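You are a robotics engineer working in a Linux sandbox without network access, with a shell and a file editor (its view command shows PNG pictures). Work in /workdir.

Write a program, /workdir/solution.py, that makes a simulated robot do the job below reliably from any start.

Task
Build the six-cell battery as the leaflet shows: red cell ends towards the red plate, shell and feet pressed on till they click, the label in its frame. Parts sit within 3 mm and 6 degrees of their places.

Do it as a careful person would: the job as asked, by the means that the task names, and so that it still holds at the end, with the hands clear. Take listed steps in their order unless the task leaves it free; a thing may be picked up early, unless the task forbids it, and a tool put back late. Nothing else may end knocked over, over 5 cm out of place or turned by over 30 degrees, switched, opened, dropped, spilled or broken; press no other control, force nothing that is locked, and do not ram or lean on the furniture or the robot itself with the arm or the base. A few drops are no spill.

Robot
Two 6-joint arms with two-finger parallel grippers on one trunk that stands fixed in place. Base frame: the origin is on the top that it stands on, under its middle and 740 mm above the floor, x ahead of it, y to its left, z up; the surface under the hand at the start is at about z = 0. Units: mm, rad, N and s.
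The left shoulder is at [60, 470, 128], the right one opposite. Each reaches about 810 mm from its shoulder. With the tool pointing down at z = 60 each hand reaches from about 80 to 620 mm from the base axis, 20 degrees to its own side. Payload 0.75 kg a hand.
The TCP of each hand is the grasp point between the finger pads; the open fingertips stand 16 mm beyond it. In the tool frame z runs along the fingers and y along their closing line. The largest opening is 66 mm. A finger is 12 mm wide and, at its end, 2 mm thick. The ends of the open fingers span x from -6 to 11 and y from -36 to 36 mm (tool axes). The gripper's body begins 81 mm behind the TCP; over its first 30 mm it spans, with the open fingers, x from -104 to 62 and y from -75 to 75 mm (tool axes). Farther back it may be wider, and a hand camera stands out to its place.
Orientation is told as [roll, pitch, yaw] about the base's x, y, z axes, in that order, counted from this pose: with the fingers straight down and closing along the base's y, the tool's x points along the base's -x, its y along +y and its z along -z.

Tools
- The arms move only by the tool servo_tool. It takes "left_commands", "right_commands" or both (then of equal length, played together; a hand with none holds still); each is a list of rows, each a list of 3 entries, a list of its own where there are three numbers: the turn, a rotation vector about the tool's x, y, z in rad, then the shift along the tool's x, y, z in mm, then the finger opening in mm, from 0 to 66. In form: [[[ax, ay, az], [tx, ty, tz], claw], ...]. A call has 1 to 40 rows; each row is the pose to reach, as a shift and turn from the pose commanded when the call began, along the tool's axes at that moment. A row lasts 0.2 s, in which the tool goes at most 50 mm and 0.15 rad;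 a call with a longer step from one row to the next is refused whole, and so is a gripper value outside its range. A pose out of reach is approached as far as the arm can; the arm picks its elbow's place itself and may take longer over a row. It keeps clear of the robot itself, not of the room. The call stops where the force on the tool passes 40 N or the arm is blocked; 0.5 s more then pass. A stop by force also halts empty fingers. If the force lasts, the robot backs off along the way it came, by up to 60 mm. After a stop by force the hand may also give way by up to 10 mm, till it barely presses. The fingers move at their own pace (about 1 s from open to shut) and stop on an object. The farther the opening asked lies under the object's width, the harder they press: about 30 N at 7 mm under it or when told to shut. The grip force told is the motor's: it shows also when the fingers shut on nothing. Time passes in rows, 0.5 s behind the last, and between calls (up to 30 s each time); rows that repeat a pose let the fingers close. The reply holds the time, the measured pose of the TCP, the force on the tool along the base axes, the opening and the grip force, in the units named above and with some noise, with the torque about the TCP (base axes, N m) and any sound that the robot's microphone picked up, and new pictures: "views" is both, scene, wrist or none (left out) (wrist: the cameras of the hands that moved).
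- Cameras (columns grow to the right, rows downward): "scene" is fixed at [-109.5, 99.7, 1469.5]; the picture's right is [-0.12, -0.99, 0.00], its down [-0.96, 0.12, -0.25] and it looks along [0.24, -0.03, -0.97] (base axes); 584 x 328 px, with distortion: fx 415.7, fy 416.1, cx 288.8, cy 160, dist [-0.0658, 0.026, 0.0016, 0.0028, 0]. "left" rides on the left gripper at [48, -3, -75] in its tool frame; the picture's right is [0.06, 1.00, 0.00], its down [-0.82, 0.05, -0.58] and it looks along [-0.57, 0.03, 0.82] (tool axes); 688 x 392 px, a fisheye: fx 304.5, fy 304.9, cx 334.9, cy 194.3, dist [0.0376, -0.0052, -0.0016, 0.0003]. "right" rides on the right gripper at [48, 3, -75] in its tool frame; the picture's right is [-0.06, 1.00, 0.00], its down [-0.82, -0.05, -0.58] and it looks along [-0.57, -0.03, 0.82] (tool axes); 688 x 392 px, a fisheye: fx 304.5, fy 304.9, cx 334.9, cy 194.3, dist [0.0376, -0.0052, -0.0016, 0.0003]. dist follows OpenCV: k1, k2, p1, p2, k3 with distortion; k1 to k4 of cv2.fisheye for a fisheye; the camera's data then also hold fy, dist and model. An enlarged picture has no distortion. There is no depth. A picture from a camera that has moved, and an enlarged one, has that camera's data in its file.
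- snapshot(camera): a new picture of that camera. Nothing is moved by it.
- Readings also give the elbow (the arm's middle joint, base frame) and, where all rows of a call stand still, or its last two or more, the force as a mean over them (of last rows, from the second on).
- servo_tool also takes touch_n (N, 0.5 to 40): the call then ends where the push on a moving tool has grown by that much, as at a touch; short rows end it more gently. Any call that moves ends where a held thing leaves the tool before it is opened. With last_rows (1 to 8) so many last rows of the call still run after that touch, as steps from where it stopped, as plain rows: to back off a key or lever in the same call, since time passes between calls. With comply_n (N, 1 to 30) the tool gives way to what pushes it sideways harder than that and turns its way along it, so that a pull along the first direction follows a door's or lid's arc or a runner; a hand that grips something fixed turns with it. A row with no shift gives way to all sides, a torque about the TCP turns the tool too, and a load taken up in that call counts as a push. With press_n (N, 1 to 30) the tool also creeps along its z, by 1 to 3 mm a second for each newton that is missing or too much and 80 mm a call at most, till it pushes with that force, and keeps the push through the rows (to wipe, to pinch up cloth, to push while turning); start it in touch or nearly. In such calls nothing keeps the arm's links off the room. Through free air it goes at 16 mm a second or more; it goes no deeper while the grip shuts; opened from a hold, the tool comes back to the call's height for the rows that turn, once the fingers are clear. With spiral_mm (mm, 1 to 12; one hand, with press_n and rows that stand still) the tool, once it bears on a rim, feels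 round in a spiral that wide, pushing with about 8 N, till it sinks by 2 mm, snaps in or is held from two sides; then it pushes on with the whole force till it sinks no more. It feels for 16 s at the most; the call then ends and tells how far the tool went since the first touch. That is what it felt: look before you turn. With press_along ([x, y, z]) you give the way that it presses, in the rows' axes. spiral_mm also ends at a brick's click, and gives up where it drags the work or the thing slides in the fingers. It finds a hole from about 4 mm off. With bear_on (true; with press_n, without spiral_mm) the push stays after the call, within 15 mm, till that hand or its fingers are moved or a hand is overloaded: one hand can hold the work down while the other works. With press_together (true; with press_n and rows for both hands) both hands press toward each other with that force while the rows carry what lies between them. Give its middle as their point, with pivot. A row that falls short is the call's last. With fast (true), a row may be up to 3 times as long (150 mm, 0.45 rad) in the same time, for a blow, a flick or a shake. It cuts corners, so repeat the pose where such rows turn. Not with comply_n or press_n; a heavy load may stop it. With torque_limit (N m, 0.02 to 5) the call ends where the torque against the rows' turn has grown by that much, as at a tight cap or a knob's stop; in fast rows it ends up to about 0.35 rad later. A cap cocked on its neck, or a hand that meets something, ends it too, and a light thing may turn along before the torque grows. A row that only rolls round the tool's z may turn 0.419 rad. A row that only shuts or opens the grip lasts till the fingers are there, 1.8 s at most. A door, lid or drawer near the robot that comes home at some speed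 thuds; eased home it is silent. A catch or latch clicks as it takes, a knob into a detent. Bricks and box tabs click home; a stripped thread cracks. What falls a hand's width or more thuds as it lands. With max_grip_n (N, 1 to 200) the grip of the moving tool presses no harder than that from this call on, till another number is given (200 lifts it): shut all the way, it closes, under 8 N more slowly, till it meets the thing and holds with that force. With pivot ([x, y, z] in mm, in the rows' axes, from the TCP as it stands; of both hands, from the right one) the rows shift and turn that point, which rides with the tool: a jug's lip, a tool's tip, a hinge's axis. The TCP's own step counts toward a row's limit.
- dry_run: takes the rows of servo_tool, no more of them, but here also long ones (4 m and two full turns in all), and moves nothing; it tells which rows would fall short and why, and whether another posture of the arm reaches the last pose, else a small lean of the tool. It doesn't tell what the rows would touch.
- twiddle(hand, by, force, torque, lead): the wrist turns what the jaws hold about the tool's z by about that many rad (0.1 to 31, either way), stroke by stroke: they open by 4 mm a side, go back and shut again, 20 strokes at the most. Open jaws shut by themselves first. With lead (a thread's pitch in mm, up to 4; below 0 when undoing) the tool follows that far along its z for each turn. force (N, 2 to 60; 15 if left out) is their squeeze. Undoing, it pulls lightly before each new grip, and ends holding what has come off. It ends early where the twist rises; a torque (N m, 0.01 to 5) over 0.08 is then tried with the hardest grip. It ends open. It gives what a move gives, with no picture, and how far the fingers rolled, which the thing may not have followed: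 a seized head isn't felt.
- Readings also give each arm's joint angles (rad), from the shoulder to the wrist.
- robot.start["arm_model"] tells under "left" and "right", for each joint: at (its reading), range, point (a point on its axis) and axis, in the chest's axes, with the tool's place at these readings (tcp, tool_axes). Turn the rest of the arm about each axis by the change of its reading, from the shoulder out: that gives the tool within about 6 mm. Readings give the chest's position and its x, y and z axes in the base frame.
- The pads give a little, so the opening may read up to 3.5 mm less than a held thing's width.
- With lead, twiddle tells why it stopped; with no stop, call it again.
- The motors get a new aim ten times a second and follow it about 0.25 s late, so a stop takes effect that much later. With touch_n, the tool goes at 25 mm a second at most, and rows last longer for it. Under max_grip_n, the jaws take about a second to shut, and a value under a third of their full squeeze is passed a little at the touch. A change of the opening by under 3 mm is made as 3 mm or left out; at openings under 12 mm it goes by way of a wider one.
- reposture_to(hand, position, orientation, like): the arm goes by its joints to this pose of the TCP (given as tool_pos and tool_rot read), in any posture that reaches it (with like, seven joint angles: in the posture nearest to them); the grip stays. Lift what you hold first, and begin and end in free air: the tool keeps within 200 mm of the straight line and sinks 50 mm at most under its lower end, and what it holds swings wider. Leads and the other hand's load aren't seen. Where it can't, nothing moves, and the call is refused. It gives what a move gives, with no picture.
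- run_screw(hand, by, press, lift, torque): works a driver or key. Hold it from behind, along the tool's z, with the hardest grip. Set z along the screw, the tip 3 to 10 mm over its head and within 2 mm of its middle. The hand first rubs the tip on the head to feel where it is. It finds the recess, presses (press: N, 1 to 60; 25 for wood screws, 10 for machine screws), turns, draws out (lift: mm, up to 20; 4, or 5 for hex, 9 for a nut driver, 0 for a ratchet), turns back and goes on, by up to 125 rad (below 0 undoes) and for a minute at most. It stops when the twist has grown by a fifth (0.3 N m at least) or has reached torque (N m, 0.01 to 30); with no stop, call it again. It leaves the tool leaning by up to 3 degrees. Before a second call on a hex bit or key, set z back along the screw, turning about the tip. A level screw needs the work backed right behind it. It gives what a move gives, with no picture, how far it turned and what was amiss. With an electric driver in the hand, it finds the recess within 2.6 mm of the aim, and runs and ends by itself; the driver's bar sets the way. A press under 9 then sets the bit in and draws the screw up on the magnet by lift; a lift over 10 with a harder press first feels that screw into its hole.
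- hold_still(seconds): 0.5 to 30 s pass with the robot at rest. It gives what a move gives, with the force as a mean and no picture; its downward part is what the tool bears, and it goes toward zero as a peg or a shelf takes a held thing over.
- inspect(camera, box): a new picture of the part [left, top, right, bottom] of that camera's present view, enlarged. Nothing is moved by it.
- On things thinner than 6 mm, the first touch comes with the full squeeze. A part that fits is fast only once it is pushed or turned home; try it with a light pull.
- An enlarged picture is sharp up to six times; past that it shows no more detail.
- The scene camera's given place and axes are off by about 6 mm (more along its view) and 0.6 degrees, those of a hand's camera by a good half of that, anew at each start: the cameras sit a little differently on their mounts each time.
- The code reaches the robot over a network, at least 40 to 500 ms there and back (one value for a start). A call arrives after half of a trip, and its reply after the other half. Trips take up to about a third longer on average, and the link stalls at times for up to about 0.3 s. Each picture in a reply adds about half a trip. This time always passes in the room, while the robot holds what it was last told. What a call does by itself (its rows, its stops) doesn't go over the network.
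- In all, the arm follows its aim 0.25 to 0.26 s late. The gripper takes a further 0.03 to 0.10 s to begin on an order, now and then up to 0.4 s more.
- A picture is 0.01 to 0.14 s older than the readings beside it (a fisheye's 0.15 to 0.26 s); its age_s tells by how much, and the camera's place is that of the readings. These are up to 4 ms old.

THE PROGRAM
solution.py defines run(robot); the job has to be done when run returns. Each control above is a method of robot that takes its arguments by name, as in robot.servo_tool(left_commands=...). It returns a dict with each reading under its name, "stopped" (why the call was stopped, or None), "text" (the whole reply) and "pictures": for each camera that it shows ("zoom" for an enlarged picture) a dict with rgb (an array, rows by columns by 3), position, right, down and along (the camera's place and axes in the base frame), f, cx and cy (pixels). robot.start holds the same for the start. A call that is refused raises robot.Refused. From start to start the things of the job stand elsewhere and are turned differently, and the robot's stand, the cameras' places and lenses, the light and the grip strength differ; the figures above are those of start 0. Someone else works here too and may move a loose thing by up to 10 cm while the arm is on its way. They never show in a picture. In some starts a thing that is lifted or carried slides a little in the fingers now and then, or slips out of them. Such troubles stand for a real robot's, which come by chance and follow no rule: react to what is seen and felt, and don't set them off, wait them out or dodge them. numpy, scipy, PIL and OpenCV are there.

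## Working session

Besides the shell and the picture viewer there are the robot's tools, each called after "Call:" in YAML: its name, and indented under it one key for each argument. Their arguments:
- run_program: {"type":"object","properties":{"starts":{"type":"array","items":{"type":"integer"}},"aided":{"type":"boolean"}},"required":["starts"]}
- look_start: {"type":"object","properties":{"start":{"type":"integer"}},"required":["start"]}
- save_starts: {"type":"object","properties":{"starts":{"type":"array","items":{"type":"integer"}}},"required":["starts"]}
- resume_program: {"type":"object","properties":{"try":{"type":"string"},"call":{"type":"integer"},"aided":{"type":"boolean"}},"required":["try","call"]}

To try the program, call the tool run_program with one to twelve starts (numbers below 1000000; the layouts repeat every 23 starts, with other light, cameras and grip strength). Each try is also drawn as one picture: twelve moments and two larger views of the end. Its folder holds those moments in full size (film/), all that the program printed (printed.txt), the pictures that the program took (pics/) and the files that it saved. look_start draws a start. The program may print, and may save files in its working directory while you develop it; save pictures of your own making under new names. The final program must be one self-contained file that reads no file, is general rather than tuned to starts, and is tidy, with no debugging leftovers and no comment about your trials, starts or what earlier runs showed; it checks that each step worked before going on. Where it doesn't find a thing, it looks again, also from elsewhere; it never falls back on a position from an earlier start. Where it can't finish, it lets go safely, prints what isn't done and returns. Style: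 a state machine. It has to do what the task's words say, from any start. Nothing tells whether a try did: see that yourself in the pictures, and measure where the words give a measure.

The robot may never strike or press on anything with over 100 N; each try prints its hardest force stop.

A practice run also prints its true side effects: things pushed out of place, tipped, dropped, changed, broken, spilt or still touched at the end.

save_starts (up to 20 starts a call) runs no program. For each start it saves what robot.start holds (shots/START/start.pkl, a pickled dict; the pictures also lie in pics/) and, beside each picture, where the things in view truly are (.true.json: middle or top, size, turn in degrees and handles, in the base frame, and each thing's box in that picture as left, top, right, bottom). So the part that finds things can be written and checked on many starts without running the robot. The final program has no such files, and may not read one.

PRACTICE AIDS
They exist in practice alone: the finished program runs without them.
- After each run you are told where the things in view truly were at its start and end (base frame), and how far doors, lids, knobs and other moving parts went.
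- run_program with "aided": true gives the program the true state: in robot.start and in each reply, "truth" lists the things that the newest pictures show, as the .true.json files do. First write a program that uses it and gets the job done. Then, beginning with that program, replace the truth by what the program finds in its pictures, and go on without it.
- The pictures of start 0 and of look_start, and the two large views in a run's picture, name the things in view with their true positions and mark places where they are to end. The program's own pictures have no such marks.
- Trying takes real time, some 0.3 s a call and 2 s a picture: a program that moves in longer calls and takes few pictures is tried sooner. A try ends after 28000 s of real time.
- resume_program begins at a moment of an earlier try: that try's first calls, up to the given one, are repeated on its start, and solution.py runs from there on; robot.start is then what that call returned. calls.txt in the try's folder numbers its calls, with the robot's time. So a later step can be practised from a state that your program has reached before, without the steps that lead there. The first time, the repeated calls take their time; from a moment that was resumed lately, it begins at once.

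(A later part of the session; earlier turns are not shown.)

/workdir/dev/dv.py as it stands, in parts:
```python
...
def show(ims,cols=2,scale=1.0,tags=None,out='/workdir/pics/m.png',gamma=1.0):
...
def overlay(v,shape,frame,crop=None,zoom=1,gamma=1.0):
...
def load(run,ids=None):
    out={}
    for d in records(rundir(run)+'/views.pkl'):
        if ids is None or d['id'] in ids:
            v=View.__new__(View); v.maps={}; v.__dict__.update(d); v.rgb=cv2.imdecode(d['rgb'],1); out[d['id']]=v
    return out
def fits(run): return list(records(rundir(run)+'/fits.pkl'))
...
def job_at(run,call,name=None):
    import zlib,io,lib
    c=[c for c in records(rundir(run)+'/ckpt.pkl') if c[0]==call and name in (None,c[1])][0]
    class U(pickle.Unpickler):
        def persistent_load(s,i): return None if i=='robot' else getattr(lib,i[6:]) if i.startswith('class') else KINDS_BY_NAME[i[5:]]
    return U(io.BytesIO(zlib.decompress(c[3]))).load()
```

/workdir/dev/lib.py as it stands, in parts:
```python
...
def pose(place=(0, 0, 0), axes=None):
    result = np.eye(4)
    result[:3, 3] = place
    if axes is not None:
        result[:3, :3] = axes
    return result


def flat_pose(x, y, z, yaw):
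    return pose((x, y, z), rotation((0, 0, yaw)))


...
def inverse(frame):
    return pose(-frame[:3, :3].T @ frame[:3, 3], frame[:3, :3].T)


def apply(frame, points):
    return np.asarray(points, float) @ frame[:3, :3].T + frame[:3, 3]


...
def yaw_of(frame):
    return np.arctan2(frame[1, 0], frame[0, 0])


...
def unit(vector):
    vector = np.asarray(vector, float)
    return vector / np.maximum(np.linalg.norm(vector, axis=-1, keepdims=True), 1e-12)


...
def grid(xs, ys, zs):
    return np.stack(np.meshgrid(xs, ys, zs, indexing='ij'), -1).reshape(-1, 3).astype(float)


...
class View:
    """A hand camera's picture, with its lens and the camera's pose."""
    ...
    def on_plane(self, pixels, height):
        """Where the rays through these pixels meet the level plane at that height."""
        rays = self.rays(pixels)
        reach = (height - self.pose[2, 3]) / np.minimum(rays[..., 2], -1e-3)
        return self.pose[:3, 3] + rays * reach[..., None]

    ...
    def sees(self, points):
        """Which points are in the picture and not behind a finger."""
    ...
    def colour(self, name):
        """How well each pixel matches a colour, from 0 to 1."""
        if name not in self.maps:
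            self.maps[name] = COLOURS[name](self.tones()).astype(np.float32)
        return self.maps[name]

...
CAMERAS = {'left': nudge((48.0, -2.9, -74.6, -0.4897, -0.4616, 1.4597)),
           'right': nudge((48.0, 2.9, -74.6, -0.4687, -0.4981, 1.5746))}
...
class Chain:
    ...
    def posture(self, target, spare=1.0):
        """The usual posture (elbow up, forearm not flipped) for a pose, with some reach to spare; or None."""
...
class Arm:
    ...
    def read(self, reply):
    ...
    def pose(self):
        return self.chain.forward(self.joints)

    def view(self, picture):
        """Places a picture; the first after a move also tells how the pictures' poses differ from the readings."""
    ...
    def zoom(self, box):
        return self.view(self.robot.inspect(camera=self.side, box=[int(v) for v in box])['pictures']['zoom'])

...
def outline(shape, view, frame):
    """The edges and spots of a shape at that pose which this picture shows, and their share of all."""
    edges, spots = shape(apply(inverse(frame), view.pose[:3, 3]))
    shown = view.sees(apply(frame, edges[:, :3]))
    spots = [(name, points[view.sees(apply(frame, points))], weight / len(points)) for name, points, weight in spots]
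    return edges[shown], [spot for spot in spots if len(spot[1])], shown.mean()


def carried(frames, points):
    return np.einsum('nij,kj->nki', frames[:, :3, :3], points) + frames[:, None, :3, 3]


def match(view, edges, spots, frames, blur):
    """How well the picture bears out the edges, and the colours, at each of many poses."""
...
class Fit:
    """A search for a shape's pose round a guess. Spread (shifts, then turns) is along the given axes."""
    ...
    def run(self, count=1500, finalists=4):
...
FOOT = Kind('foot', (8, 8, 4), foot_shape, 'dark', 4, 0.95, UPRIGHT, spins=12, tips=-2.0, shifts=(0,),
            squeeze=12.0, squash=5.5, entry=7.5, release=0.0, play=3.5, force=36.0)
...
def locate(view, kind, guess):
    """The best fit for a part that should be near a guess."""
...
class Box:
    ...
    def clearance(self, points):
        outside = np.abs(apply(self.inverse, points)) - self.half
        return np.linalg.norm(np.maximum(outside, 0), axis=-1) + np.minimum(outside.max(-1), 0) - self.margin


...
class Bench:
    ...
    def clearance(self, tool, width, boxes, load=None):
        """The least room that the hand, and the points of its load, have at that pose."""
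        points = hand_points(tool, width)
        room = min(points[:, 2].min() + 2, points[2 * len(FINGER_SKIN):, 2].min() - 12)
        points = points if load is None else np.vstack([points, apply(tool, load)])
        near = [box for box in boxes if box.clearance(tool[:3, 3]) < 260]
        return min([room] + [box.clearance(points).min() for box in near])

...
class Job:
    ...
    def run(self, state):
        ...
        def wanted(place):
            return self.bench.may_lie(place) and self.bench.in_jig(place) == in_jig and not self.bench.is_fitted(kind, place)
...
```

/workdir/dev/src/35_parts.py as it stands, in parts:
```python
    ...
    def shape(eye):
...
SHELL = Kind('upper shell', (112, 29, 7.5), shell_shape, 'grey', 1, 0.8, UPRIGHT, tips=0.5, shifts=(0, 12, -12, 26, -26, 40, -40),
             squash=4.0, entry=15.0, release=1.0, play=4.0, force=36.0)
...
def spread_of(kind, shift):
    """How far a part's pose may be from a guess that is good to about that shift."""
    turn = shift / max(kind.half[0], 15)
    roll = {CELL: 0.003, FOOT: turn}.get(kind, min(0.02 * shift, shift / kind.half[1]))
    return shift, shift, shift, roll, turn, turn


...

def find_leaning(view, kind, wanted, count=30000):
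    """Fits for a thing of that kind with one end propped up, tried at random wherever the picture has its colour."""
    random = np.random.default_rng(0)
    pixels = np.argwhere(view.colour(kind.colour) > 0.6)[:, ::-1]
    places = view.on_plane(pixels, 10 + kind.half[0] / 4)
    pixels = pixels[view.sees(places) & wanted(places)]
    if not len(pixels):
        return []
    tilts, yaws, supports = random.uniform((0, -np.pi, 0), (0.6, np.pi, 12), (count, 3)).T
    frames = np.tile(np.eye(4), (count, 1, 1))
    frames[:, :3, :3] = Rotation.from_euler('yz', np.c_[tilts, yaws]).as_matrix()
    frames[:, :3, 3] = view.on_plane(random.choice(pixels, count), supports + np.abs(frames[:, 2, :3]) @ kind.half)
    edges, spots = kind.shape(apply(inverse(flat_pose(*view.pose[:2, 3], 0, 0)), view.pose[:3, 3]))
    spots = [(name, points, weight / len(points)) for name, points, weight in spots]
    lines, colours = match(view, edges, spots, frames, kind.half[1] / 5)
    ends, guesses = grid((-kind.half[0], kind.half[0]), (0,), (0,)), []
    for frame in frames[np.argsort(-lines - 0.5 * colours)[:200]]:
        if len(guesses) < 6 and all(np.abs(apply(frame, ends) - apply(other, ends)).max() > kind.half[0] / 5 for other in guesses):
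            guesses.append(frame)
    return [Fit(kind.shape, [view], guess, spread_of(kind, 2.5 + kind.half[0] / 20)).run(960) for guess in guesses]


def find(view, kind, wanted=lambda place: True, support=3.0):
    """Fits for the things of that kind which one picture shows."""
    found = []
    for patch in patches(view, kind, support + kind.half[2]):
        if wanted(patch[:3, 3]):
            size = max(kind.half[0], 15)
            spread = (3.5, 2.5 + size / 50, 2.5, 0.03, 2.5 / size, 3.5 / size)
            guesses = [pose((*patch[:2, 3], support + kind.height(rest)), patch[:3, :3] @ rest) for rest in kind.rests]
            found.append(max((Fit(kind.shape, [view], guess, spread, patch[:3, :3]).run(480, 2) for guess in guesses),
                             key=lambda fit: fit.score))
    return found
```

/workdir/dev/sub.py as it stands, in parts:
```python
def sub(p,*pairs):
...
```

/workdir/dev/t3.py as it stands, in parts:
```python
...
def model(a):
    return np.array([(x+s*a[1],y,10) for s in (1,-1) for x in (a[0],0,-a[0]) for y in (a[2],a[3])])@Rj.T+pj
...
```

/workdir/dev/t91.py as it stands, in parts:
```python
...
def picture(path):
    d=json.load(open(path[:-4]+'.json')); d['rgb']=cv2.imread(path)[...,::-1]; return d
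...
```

```bash
cd /workdir/dev; cat > t92.py <<'E'
from dv import *
import time
V=load('042_start102',[120,165,210])
F=[f for f in fits('042_start102') if f['ids'][0] in V and f['caller']=='locate']
ims=[];tags=[]
for f in F:
    v=V[f['ids'][0]]; t=time.time()
    g=flat_pose(350,-391,7,0)
    r=locate(v,FOOT,g)
    print(f['ids'],round(f['score'],2),'->',round(r.score,2),round(r.lines,2),round(r.colours,2),r.pose[:3,3],np.degrees(np.arccos(r.pose[2,2])).round(1),r.pose[:3,2],round(time.time()-t,1))
    ims.append(overlay(v,FOOT.shape,r.pose)); tags.append(v.id)
print([t for t in v.truth if 'foot' in t['name']])
show(ims,3,0.6,tags)
E
OMP_NUM_THREADS=1 python3 t92.py; grep -n "763\|766\|769" ../runs/041_start106/calls.txt | head; cat ../runs/041_start106/printed.txt | head -20; grep -n "^#" ../runs/042_start106/log.txt | grep -i "shell" | head -20
```

```text
[120] 0.69 -> 1.04 0.68 0.95 [ 354.86 -387.99   14.26] 34.3 [-0.09  0.56  0.83] 1.2
[165] 0.91 -> 1.06 0.69 0.96 [ 354.97 -388.03   14.36] 34.3 [-0.09  0.56  0.83] 0.2
[210] 0.75 -> 1.01 0.65 0.94 [ 354.59 -388.02   14.25] 34.2 [-0.09  0.55  0.83] 1.0
[{'name': 'rubber foot', 'centre': [275.0, 90.0, 36.0], 'size': [16.0, 16.0, 8.0], 'yaw': -73.0, 'tilt': 0, 'foot_top_z': [32.0, 40.0]}, {'name': 'rubber foot', 'centre': [350.0, -391.0, 14.0], 'size': [16.0, 16.0, 8.0], 'yaw': -107.0, 'tilt': 34, 'foot_top_z': [4.0, 23.0]}]
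369:369 766.7 s servo_tool
371:371 769.5 s servo_tool
763:763 1588.0 s servo_tool
766:766 1594.2 s servo_tool
769:769 1600.9 s servo_tool
1286:1286 2763.3 s servo_tool
1289:1289 2769.5 s servo_tool
Trouble: stopped in row 13 (right hand): the held thing left the tool; the commanded pose is now the measured one
Trouble: no upper shell is found
Trouble: no upper shell is found
Trouble: no upper shell is found
Trouble: no upper shell is found
Trouble: no upper shell is found
Trouble: no upper shell is found
Trouble: no upper shell is found
Trouble: no upper shell is found
Trouble: no upper shell is found
Trouble: no upper shell is found
Trouble: no upper shell is found
Trouble: no upper shell is found
Trouble: no upper shell is found
Trouble: no upper shell is found
Not done: the upper shell of step 5
Not done: the foot of step 6
Not done: the foot of step 6
Not done: the label of step 7
316:#687 t1298 cpu78 fetch upper shell [0. 0.5]
324:#702 t1328 cpu80 insert upper shell [0. 0.5]
330:#712 t1346 cpu82 check upper shell [0. 0.5]
332:#717 t1351 cpu82 click upper shell [0. 0.5]/workdir/dev/lib.py:612: RuntimeWarning: divide by zero encountered in scalar divide
  bearing, spread = np.arctan2(eye[2], eye[1]), np.arccos(min(1.0, radius / np.hypot(*eye[1:])))
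```

View /workdir/pics/m.png

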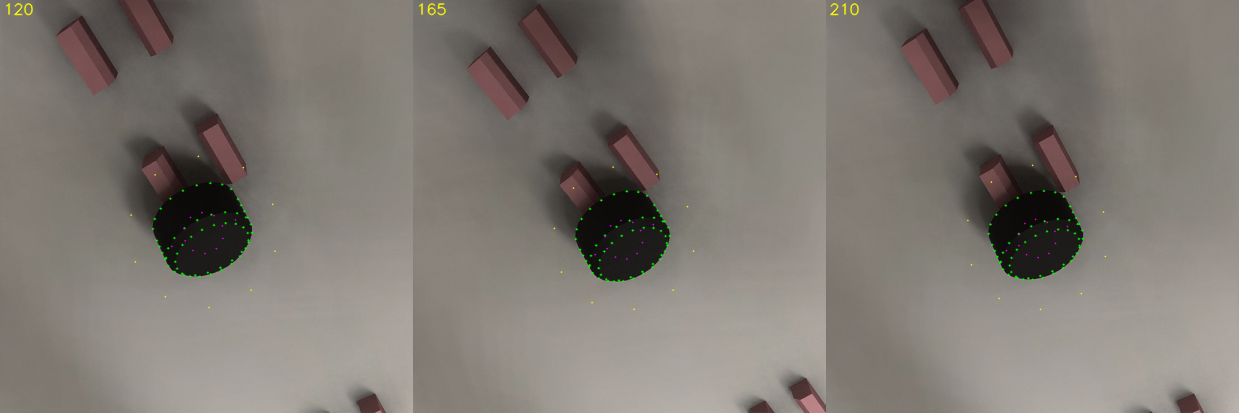

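```bash
cd /workdir/dev; python3 - <<'E'
from sub import sub
sub('35_parts.py',("kind.shape(apply(inverse(flat_pose(*view.pose[:2, 3], 0, 0)), view.pose[:3, 3]))","kind.shape(np.array([0, 10, view.height]))"))
E
cd ..; dev/build.sh; cd dev; cat > t93.py <<'E'
from t91 import *
import time
J=job_at('042_start106',687,'fetch')
P=[p for p in sorted(glob.glob('/workdir/runs/041_start106/pics/*zoom.png'),key=lambda p:int(os.path.basename(p).split('_')[0])) if int(os.path.basename(p).split('_')[0])>755]
print([os.path.basename(p)[:-4] for p in P[:8]])
ims=[];tags=[]
def place(p):
    d=picture(p); v=View(d)
    best=None
    for a in J.arms:
        if (v.read[1,3]<0)==(a.side=='right') or abs(v.read[1,3])<150:
            pass
    return d
for p in P[:28]:
    d=picture(p); v=View(d)
    # a zoom's pose is the camera's pose
    a=J.arms[int(v.on_plane(np.array(v.rgb.shape[1::-1])/2,0)[1]<0)]
    tool=v.read@inverse(CAMERAS[a.side]); a.joints=a.model.posture(tool,0.0); a.told=None; a.width=66
    if a.joints is None: print('skip'); continue
    v=a.view(d); t=time.time()
    w=lambda pl:(J.bench.top.clearance(pl)<0)
    F=find_leaning(v,SHELL,w)
    L=find(v,SHELL)
    f=max(F,key=lambda f:f.score,default=None)
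    if f is None: continue
    print(os.path.basename(p),a.side,'level',[round(x.score,2) for x in L],'lean',round(f.score,2),round(f.lines,2),round(f.colours,2),f.pose[:3,3],np.degrees(np.arccos(f.pose[2,2])).round(1),np.degrees(yaw_of(f.pose)).round(),round(time.time()-t,1))
    ims.append(overlay(v,SHELL.shape,f.pose)); tags.append('%s %.2f'%(os.path.basename(p)[:4],f.score))
show(ims,7,0.33,tags)
E
OMP_NUM_THREADS=1 python3 t93.py
```

```text
2302 solution.py
['763_zoom', '766_zoom', '770_zoom', '773_zoom', '776_zoom', '779_zoom', '783_zoom', '786_zoom']
763_zoom.png right level [] lean 0.96 0.68 0.63 [ 404.37 -248.29   46.94] 19.6 -139.0 3.9
766_zoom.png right level [np.float64(0.44), np.float64(0.48)] lean 0.92 0.7 0.48 [ 409.79 -247.97   32.43] 12.9 -139.0 3.7
770_zoom.png left level [] lean 0.79 0.54 0.65 [583.57 325.93  56.82] 44.8 -25.0 3.3
773_zoom.png left level [] lean 0.54 0.47 0.23 [502.67 305.73  41.68] 28.5 83.0 3.3
776_zoom.png left level [] lean 0.87 0.66 0.5 [356.61 223.11  68.54] 42.3 8.0 3.5
779_zoom.png left level [] lean 0.5 0.54 -0.03 [284.35 488.61  86.61] 33.6 41.0 3.6
783_zoom.png left level [np.float64(0.21), np.float64(0.26), np.float64(0.2), np.float64(0.19)] lean 0.28 0.23 0.15 [586.32 391.36  51.01] 23.3 -175.0 3.6
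786_zoom.png left level [] lean 0.18 0.14 0.1 [425.18 520.98  65.73] 24.9 88.0 3.6
789_zoom.png left level [np.float64(0.2), np.float64(0.19)] lean 0.17 0.09 0.17 [121.83 518.4   10.63] 1.3 163.0 3.7
792_zoom.png left level [np.float64(0.21), np.float64(0.2)] lean 0.3 0.22 0.24 [145.37 474.41   9.42] 19.1 -91.0 3.7
795_zoom.png left level [np.float64(0.24), np.float64(0.22), np.float64(0.26), np.float64(0.18)] lean 0.88 0.61 0.66 [579.71  75.03  63.1 ] 44.0 -45.0 3.7
798_zoom.png left level [np.float64(0.44), np.float64(0.45)] lean 0.39 0.3 0.22 [491.73  40.77  47.97] 22.5 81.0 3.6
801_zoom.png left level [] lean 0.86 0.63 0.63 [365.01 149.29  59.71] 42.9 -37.0 3.2
804_zoom.png left level [] lean 0.39 0.16 0.5 [228.32 161.73  17.3 ] 0.6 88.0 3.8
808_zoom.png right level [np.float64(0.12), np.float64(0.23)] lean 0.58 0.32 0.58 [570.24  42.7   69.54] 36.5 42.0 3.9
811_zoom.png right level [np.float64(0.33), np.float64(0.34)] lean 0.92 0.65 0.56 [364.69 144.47  72.26] 28.6 66.0 3.8
814_zoom.png right level [] lean 0.79 0.69 0.33 [ 370.48 -231.27   58.77] 45.1 -20.0 3.1
817_zoom.png right level [] lean 0.37 0.32 0.2 [264.77 -23.34  27.05] 4.1 90.0 3.3
821_zoom.png right level [] lean 1.0 0.75 0.6 [ 404.35 -247.94   47.3 ] 19.5 -139.0 3.8
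824_zoom.png right level [] lean 1.13 0.76 0.76 [ 403.58 -247.52   47.22] 19.3 -139.0 4.1
827_zoom.png right level [] lean 0.62 0.4 0.47 [ 417.48 -255.04   23.35] 4.3 34.0 3.7
830_zoom.png right level [] lean 0.51 0.46 0.15 [ 245.29 -114.52   71.73] 33.0 -80.0 3.9
833_zoom.png right level [] lean 0.37 0.33 0.1 [ 349.36 -494.71   78.09] 31.8 176.0 3.6
836_zoom.png right level [np.float64(0.39), np.float64(0.44)] lean 0.63 0.49 0.4 [ 396.34 -220.63   17.63] 27.9 -130.0 4.0
839_zoom.png right level [np.float64(0.36), np.float64(0.3)] lean 0.42 0.19 0.49 [ 232.59 -478.52   37.45] 7.4 -7.0 3.9
842_zoom.png right level [] lean 0.26 0.23 0.11 [ 266.34 -496.24   58.78] 26.8 171.0 3.5
846_zoom.png left level [np.float64(0.31), np.float64(0.36)] lean 0.95 0.63 0.71 [584.63 208.72  62.13] 40.4 3.0 3.9
849_zoom.png left level [] lean 0.52 0.46 0.23 [506.06 306.98  31.94] 28.5 83.0 3.2
```

View /workdir/pics/m.png

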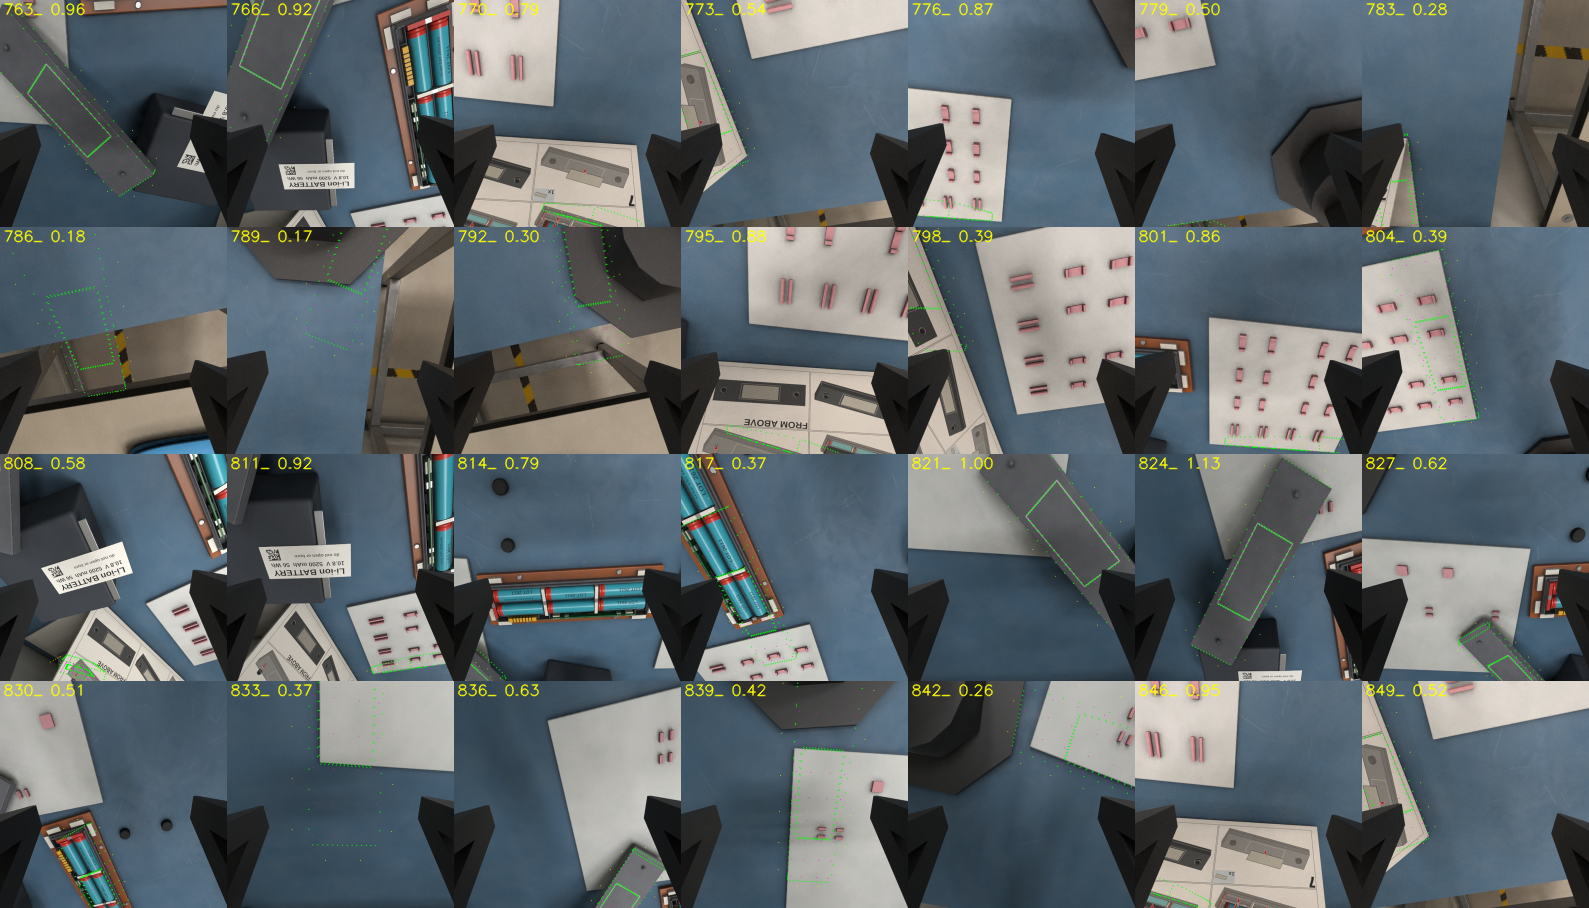

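```bash
cd /workdir/dev; python3 - <<'E'
from sub import sub
sub('35_parts.py',(("def find_leaning(","def find(view"),'''def find_leaning(view, kind, wanted, count=30000):
    """Fits for a thing of that kind with one end propped up, tried at random wherever the picture has its colour."""
    random, ends = np.random.default_rng(0), grid((-kind.half[0], kind.half[0]), (0,), (0,))
    pixels = np.argwhere(view.colour(kind.colour) > 0.6)[:, ::-1]
    if not len(pixels):
        return []
    tilts, yaws, supports = random.uniform((0, -np.pi, 0), (0.6, np.pi, 12), (count, 3)).T
    frames = np.tile(np.eye(4), (count, 1, 1))
    frames[:, :3, :3] = Rotation.from_euler('yz', np.c_[tilts, yaws]).as_matrix()
    frames[:, :3, 3] = view.on_plane(random.choice(pixels, count), supports + np.abs(frames[:, 2, :3]) @ kind.half)
    frames = frames[wanted(frames[:, :3, 3]) & view.sees(carried(frames, 0.6 * ends)).all(1)]
    if not len(frames):
        return []
    edges, spots = kind.shape(np.array([0, 10, view.height]))
    spots = [(name, points, weight / len(points)) for name, points, weight in spots]
    lines, colours = match(view, edges, spots, frames, kind.half[1] / 5)
    guesses, apart = [], kind.half[0] / 5
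    for frame in frames[np.argsort(-lines - 0.5 * colours)[:200]]:
        if len(guesses) < 6 and all(np.abs(apply(frame, ends) - apply(other, ends)).max() > apart for other in guesses):
            guesses.append(frame)
    fits = [Fit(kind.shape, [view], guess, spread_of(kind, 2.5 + kind.half[0] / 20)).run(960) for guess in guesses]
    return [fit for fit in fits if outline(kind.shape, view, fit.pose)[2] > 0.6]


'''))
E
cd ..; dev/build.sh; cd dev; sed -n 1,30p sub.py; OMP_NUM_THREADS=1 python3 t93.py; OMP_NUM_THREADS=1 python3 t92.py
```

```text
2304 solution.py
def sub(p,*pairs):
    p='/workdir/dev/src/'+p; s=open(p).read()
    for a,b in pairs:
        if isinstance(a,tuple):
            assert s.count(a[0])==1,(p,a[0]); i=s.index(a[0]); j=s.index(a[1],i) if a[1] else len(s); s=s[:i]+b+s[j:]
        else:
            assert s.count(a)==1,(p,a,s.count(a)); s=s.replace(a,b)
    open(p,'w').write(s)
['763_zoom', '766_zoom', '770_zoom', '773_zoom', '776_zoom', '779_zoom', '783_zoom', '786_zoom']
763_zoom.png right level [] lean 0.97 0.68 0.63 [ 404.15 -248.07   47.08] 19.3 -139.0 2.2
766_zoom.png right level [np.float64(0.44), np.float64(0.48)] lean 0.56 0.35 0.47 [ 431.74 -228.92   39.98] 15.1 -139.0 1.8
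770_zoom.png left level [] lean 0.94 0.63 0.74 [570.11 334.93  71.7 ] 46.0 -12.0 2.5
773_zoom.png left level [] lean 0.41 0.3 0.25 [481.81 319.69  79.47] 39.3 -72.0 1.3
776_zoom.png left level [] lean 0.87 0.68 0.46 [355.23 223.86  69.81] 42.3 23.0 2.5
779_zoom.png left level [] lean 0.29 0.27 0.1 [136.36 509.43  48.62] 27.7 103.0 1.9
783_zoom.png left level [np.float64(0.21), np.float64(0.26), np.float64(0.2), np.float64(0.19)] lean 0.24 0.07 0.41 [567.39 557.44  74.  ] 34.4 22.0 1.8
786_zoom.png left level [] lean 0.3 0.29 0.06 [473.18 549.66  80.99] 35.2 78.0 2.2
789_zoom.png left level [np.float64(0.2), np.float64(0.19)] lean 0.28 0.16 0.3 [145.9  476.54   4.21] 13.4 90.0 1.9
792_zoom.png left level [np.float64(0.21), np.float64(0.2)] lean 0.28 0.19 0.29 [115.5  526.31 -13.01] 5.6 135.0 2.2
795_zoom.png left level [np.float64(0.24), np.float64(0.22), np.float64(0.26), np.float64(0.18)] lean 0.92 0.6 0.79 [575.7   62.4   62.59] 44.0 -38.0 2.9
798_zoom.png left level [np.float64(0.44), np.float64(0.45)] lean 0.57 0.39 0.43 [479.83 164.94  80.06] 32.0 -77.0 2.9
801_zoom.png left level [] lean 0.86 0.63 0.59 [349.27 136.29  73.87] 43.0 -52.0 3.1
804_zoom.png left level [] lean 0.4 0.18 0.48 [229.19 161.66  19.05] 3.5 88.0 3.0
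808_zoom.png right level [np.float64(0.12), np.float64(0.23)] lean 0.46 0.52 -0.03 [568.48 -31.17  81.68] 37.1 39.0 2.6
811_zoom.png right level [np.float64(0.33), np.float64(0.34)] lean 0.94 0.63 0.63 [386.64 166.94  59.15] 28.6 77.0 2.7
817_zoom.png right level [] lean 0.41 0.34 0.27 [264.21 -22.27  24.32] 7.2 -89.0 2.3
821_zoom.png right level [] lean 0.77 0.57 0.57 [ 404.97 -248.44   46.31] 13.7 -138.0 1.9
824_zoom.png right level [] lean 1.12 0.76 0.76 [ 403.59 -247.52   47.22] 19.2 -139.0 2.6
827_zoom.png right level [] lean 0.61 0.26 0.73 [ 353.97 -273.38   64.73] 32.2 21.0 2.7
830_zoom.png right level [] lean 0.42 0.37 0.15 [ 269.8  -124.     25.76] 16.8 -90.0 2.2
833_zoom.png right level [] lean 0.28 0.19 0.18 [ 377.22 -476.22   61.42] 27.6 -90.0 2.4
836_zoom.png right level [np.float64(0.39), np.float64(0.44)] lean 0.52 0.28 0.52 [ 376.93 -296.54   62.25] 27.6 67.0 2.6
839_zoom.png right level [np.float64(0.36), np.float64(0.3)] lean 0.4 0.15 0.5 [ 224.44 -478.33   74.42] 37.1 -6.0 2.8
842_zoom.png right level [] lean 0.25 0.17 0.17 [ 142.77 -476.32   57.85] 26.1 172.0 1.5
846_zoom.png left level [np.float64(0.31), np.float64(0.36)] lean 1.01 0.66 0.83 [580.36 199.77  62.69] 40.4 -30.0 2.9
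849_zoom.png left level [] lean 0.37 0.27 0.24 [481.2  320.44  80.61] 40.2 -71.0 1.2
[120] 0.69 -> 1.04 0.68 0.95 [ 354.86 -387.99   14.26] 34.3 [-0.09  0.56  0.83] 1.0
[165] 0.91 -> 1.06 0.69 0.96 [ 354.97 -388.03   14.36] 34.3 [-0.09  0.56  0.83] 0.2
[210] 0.75 -> 1.01 0.65 0.94 [ 354.59 -388.02   14.25] 34.2 [-0.09  0.55  0.83] 1.0
[{'name': 'rubber foot', 'centre': [275.0, 90.0, 36.0], 'size': [16.0, 16.0, 8.0], 'yaw': -73.0, 'tilt': 0, 'foot_top_z': [32.0, 40.0]}, {'name': 'rubber foot', 'centre': [350.0, -391.0, 14.0], 'size': [16.0, 16.0, 8.0], 'yaw': -107.0, 'tilt': 34, 'foot_top_z': [4.0, 23.0]}]
```

```bash
cd /workdir/dev; python3 - <<'E'
from sub import sub
sub('35_parts.py',("""    frames = frames[wanted(frames[:, :3, 3]) & view.sees(carried(frames, 0.6 * ends)).all(1)]
""","""    facing = np.sum(unit(view.pose[:3, 3] - frames[:, :3, 3]) * frames[:, :3, 2], 1)
    frames = frames[wanted(frames[:, :3, 3]) & view.sees(carried(frames, 0.5 * ends)).all(1) & (facing > 0.5)]
"""))
E
cd ..; dev/build.sh; cd dev; OMP_NUM_THREADS=1 python3 t93.py; OMP_NUM_THREADS=1 python3 t92.py
```

```text
2305 solution.py
['763_zoom', '766_zoom', '770_zoom', '773_zoom', '776_zoom', '779_zoom', '783_zoom', '786_zoom']
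763_zoom.png right level [] lean 0.97 0.68 0.63 [ 404.15 -248.07   47.08] 19.3 -139.0 2.4
766_zoom.png right level [np.float64(0.44), np.float64(0.48)] lean 0.66 0.48 0.54 [ 410.26 -246.51   44.14] 15.7 38.0 1.9
770_zoom.png left level [] lean 0.52 0.3 0.47 [498.87 311.29  36.15] 17.4 81.0 2.6
773_zoom.png left level [] lean 0.39 0.29 0.23 [487.17 322.74  68.9 ] 34.9 -75.0 1.4
776_zoom.png left level [] lean 0.25 0.24 0.03 [401.97 237.84   9.53] 6.1 88.0 2.5
779_zoom.png left level [] lean 0.26 0.21 0.12 [137.46 511.38  33.23] 16.5 106.0 2.0
783_zoom.png left level [np.float64(0.21), np.float64(0.26), np.float64(0.2), np.float64(0.19)] lean 0.2 0.08 0.27 [508.58 551.62  44.4 ] 20.5 -164.0 1.7
786_zoom.png left level [] lean 0.3 0.29 0.06 [473.18 549.66  80.99] 35.2 78.0 2.2
789_zoom.png left level [np.float64(0.2), np.float64(0.19)] lean 0.28 0.16 0.3 [145.9  476.54   4.21] 13.4 90.0 2.0
792_zoom.png left level [np.float64(0.21), np.float64(0.2)] lean 0.35 0.28 0.2 [147.46 499.91  62.13] 23.6 -90.0 2.2
795_zoom.png left level [np.float64(0.24), np.float64(0.22), np.float64(0.26), np.float64(0.18)] lean 0.51 0.38 0.38 [601.93  27.31  31.27] 31.1 33.0 2.6
798_zoom.png left level [np.float64(0.44), np.float64(0.45)] lean 0.57 0.39 0.43 [479.83 164.94  80.06] 32.0 -77.0 2.8
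801_zoom.png left level [] lean 0.33 0.18 0.32 [227.59 139.35  28.19] 11.2 -89.0 3.2
804_zoom.png left level [] lean 0.4 0.18 0.48 [229.19 161.66  19.05] 3.5 88.0 3.3
808_zoom.png right level [np.float64(0.12), np.float64(0.23)] lean 0.4 0.28 0.26 [477.34  23.5   59.15] 22.3 -77.0 2.6
811_zoom.png right level [np.float64(0.33), np.float64(0.34)] lean 0.42 0.24 0.42 [491.63  44.88  42.76] 22.1 -79.0 2.3
814_zoom.png right level [] lean 0.39 0.31 0.24 [ 266.93 -113.88   21.22] 1.2 90.0 1.9
817_zoom.png right level [] lean 0.41 0.34 0.27 [264.21 -22.27  24.32] 7.2 -89.0 2.6
821_zoom.png right level [] lean 0.92 0.67 0.6 [ 405.02 -247.96   43.58] 16.9 -139.0 2.3
824_zoom.png right level [] lean 1.12 0.76 0.76 [ 403.59 -247.52   47.22] 19.2 -139.0 2.6
827_zoom.png right level [] lean 0.59 0.27 0.65 [ 323.14 -301.49   50.74] 21.0 28.0 2.8
830_zoom.png right level [] lean 0.42 0.37 0.15 [ 269.8  -124.     25.76] 16.8 -90.0 2.4
833_zoom.png right level [] lean 0.28 0.19 0.18 [ 377.22 -476.22   61.42] 27.6 -90.0 2.9
836_zoom.png right level [np.float64(0.39), np.float64(0.44)] lean 0.49 0.28 0.56 [ 345.03 -304.33   29.93] 29.3 66.0 2.6
839_zoom.png right level [np.float64(0.36), np.float64(0.3)] lean 0.4 0.15 0.5 [ 224.44 -478.33   74.42] 37.1 -6.0 3.0
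842_zoom.png right level [] lean 0.25 0.17 0.17 [ 142.77 -476.32   57.85] 26.1 172.0 1.6
846_zoom.png left level [np.float64(0.31), np.float64(0.36)] lean 0.53 0.31 0.54 [508.47 311.54  25.06] 25.1 87.0 3.2
849_zoom.png left level [] lean 0.48 0.36 0.32 [503.01 312.52  15.92] 16.4 -87.0 1.5
[120] 0.69 -> 1.04 0.68 0.95 [ 354.86 -387.99   14.26] 34.3 [-0.09  0.56  0.83] 1.2
[165] 0.91 -> 1.06 0.69 0.96 [ 354.97 -388.03   14.36] 34.3 [-0.09  0.56  0.83] 0.2
[210] 0.75 -> 1.01 0.65 0.94 [ 354.59 -388.02   14.25] 34.2 [-0.09  0.55  0.83] 1.2
[{'name': 'rubber foot', 'centre': [275.0, 90.0, 36.0], 'size': [16.0, 16.0, 8.0], 'yaw': -73.0, 'tilt': 0, 'foot_top_z': [32.0, 40.0]}, {'name': 'rubber foot', 'centre': [350.0, -391.0, 14.0], 'size': [16.0, 16.0, 8.0], 'yaw': -107.0, 'tilt': 34, 'foot_top_z': [4.0, 23.0]}]
```

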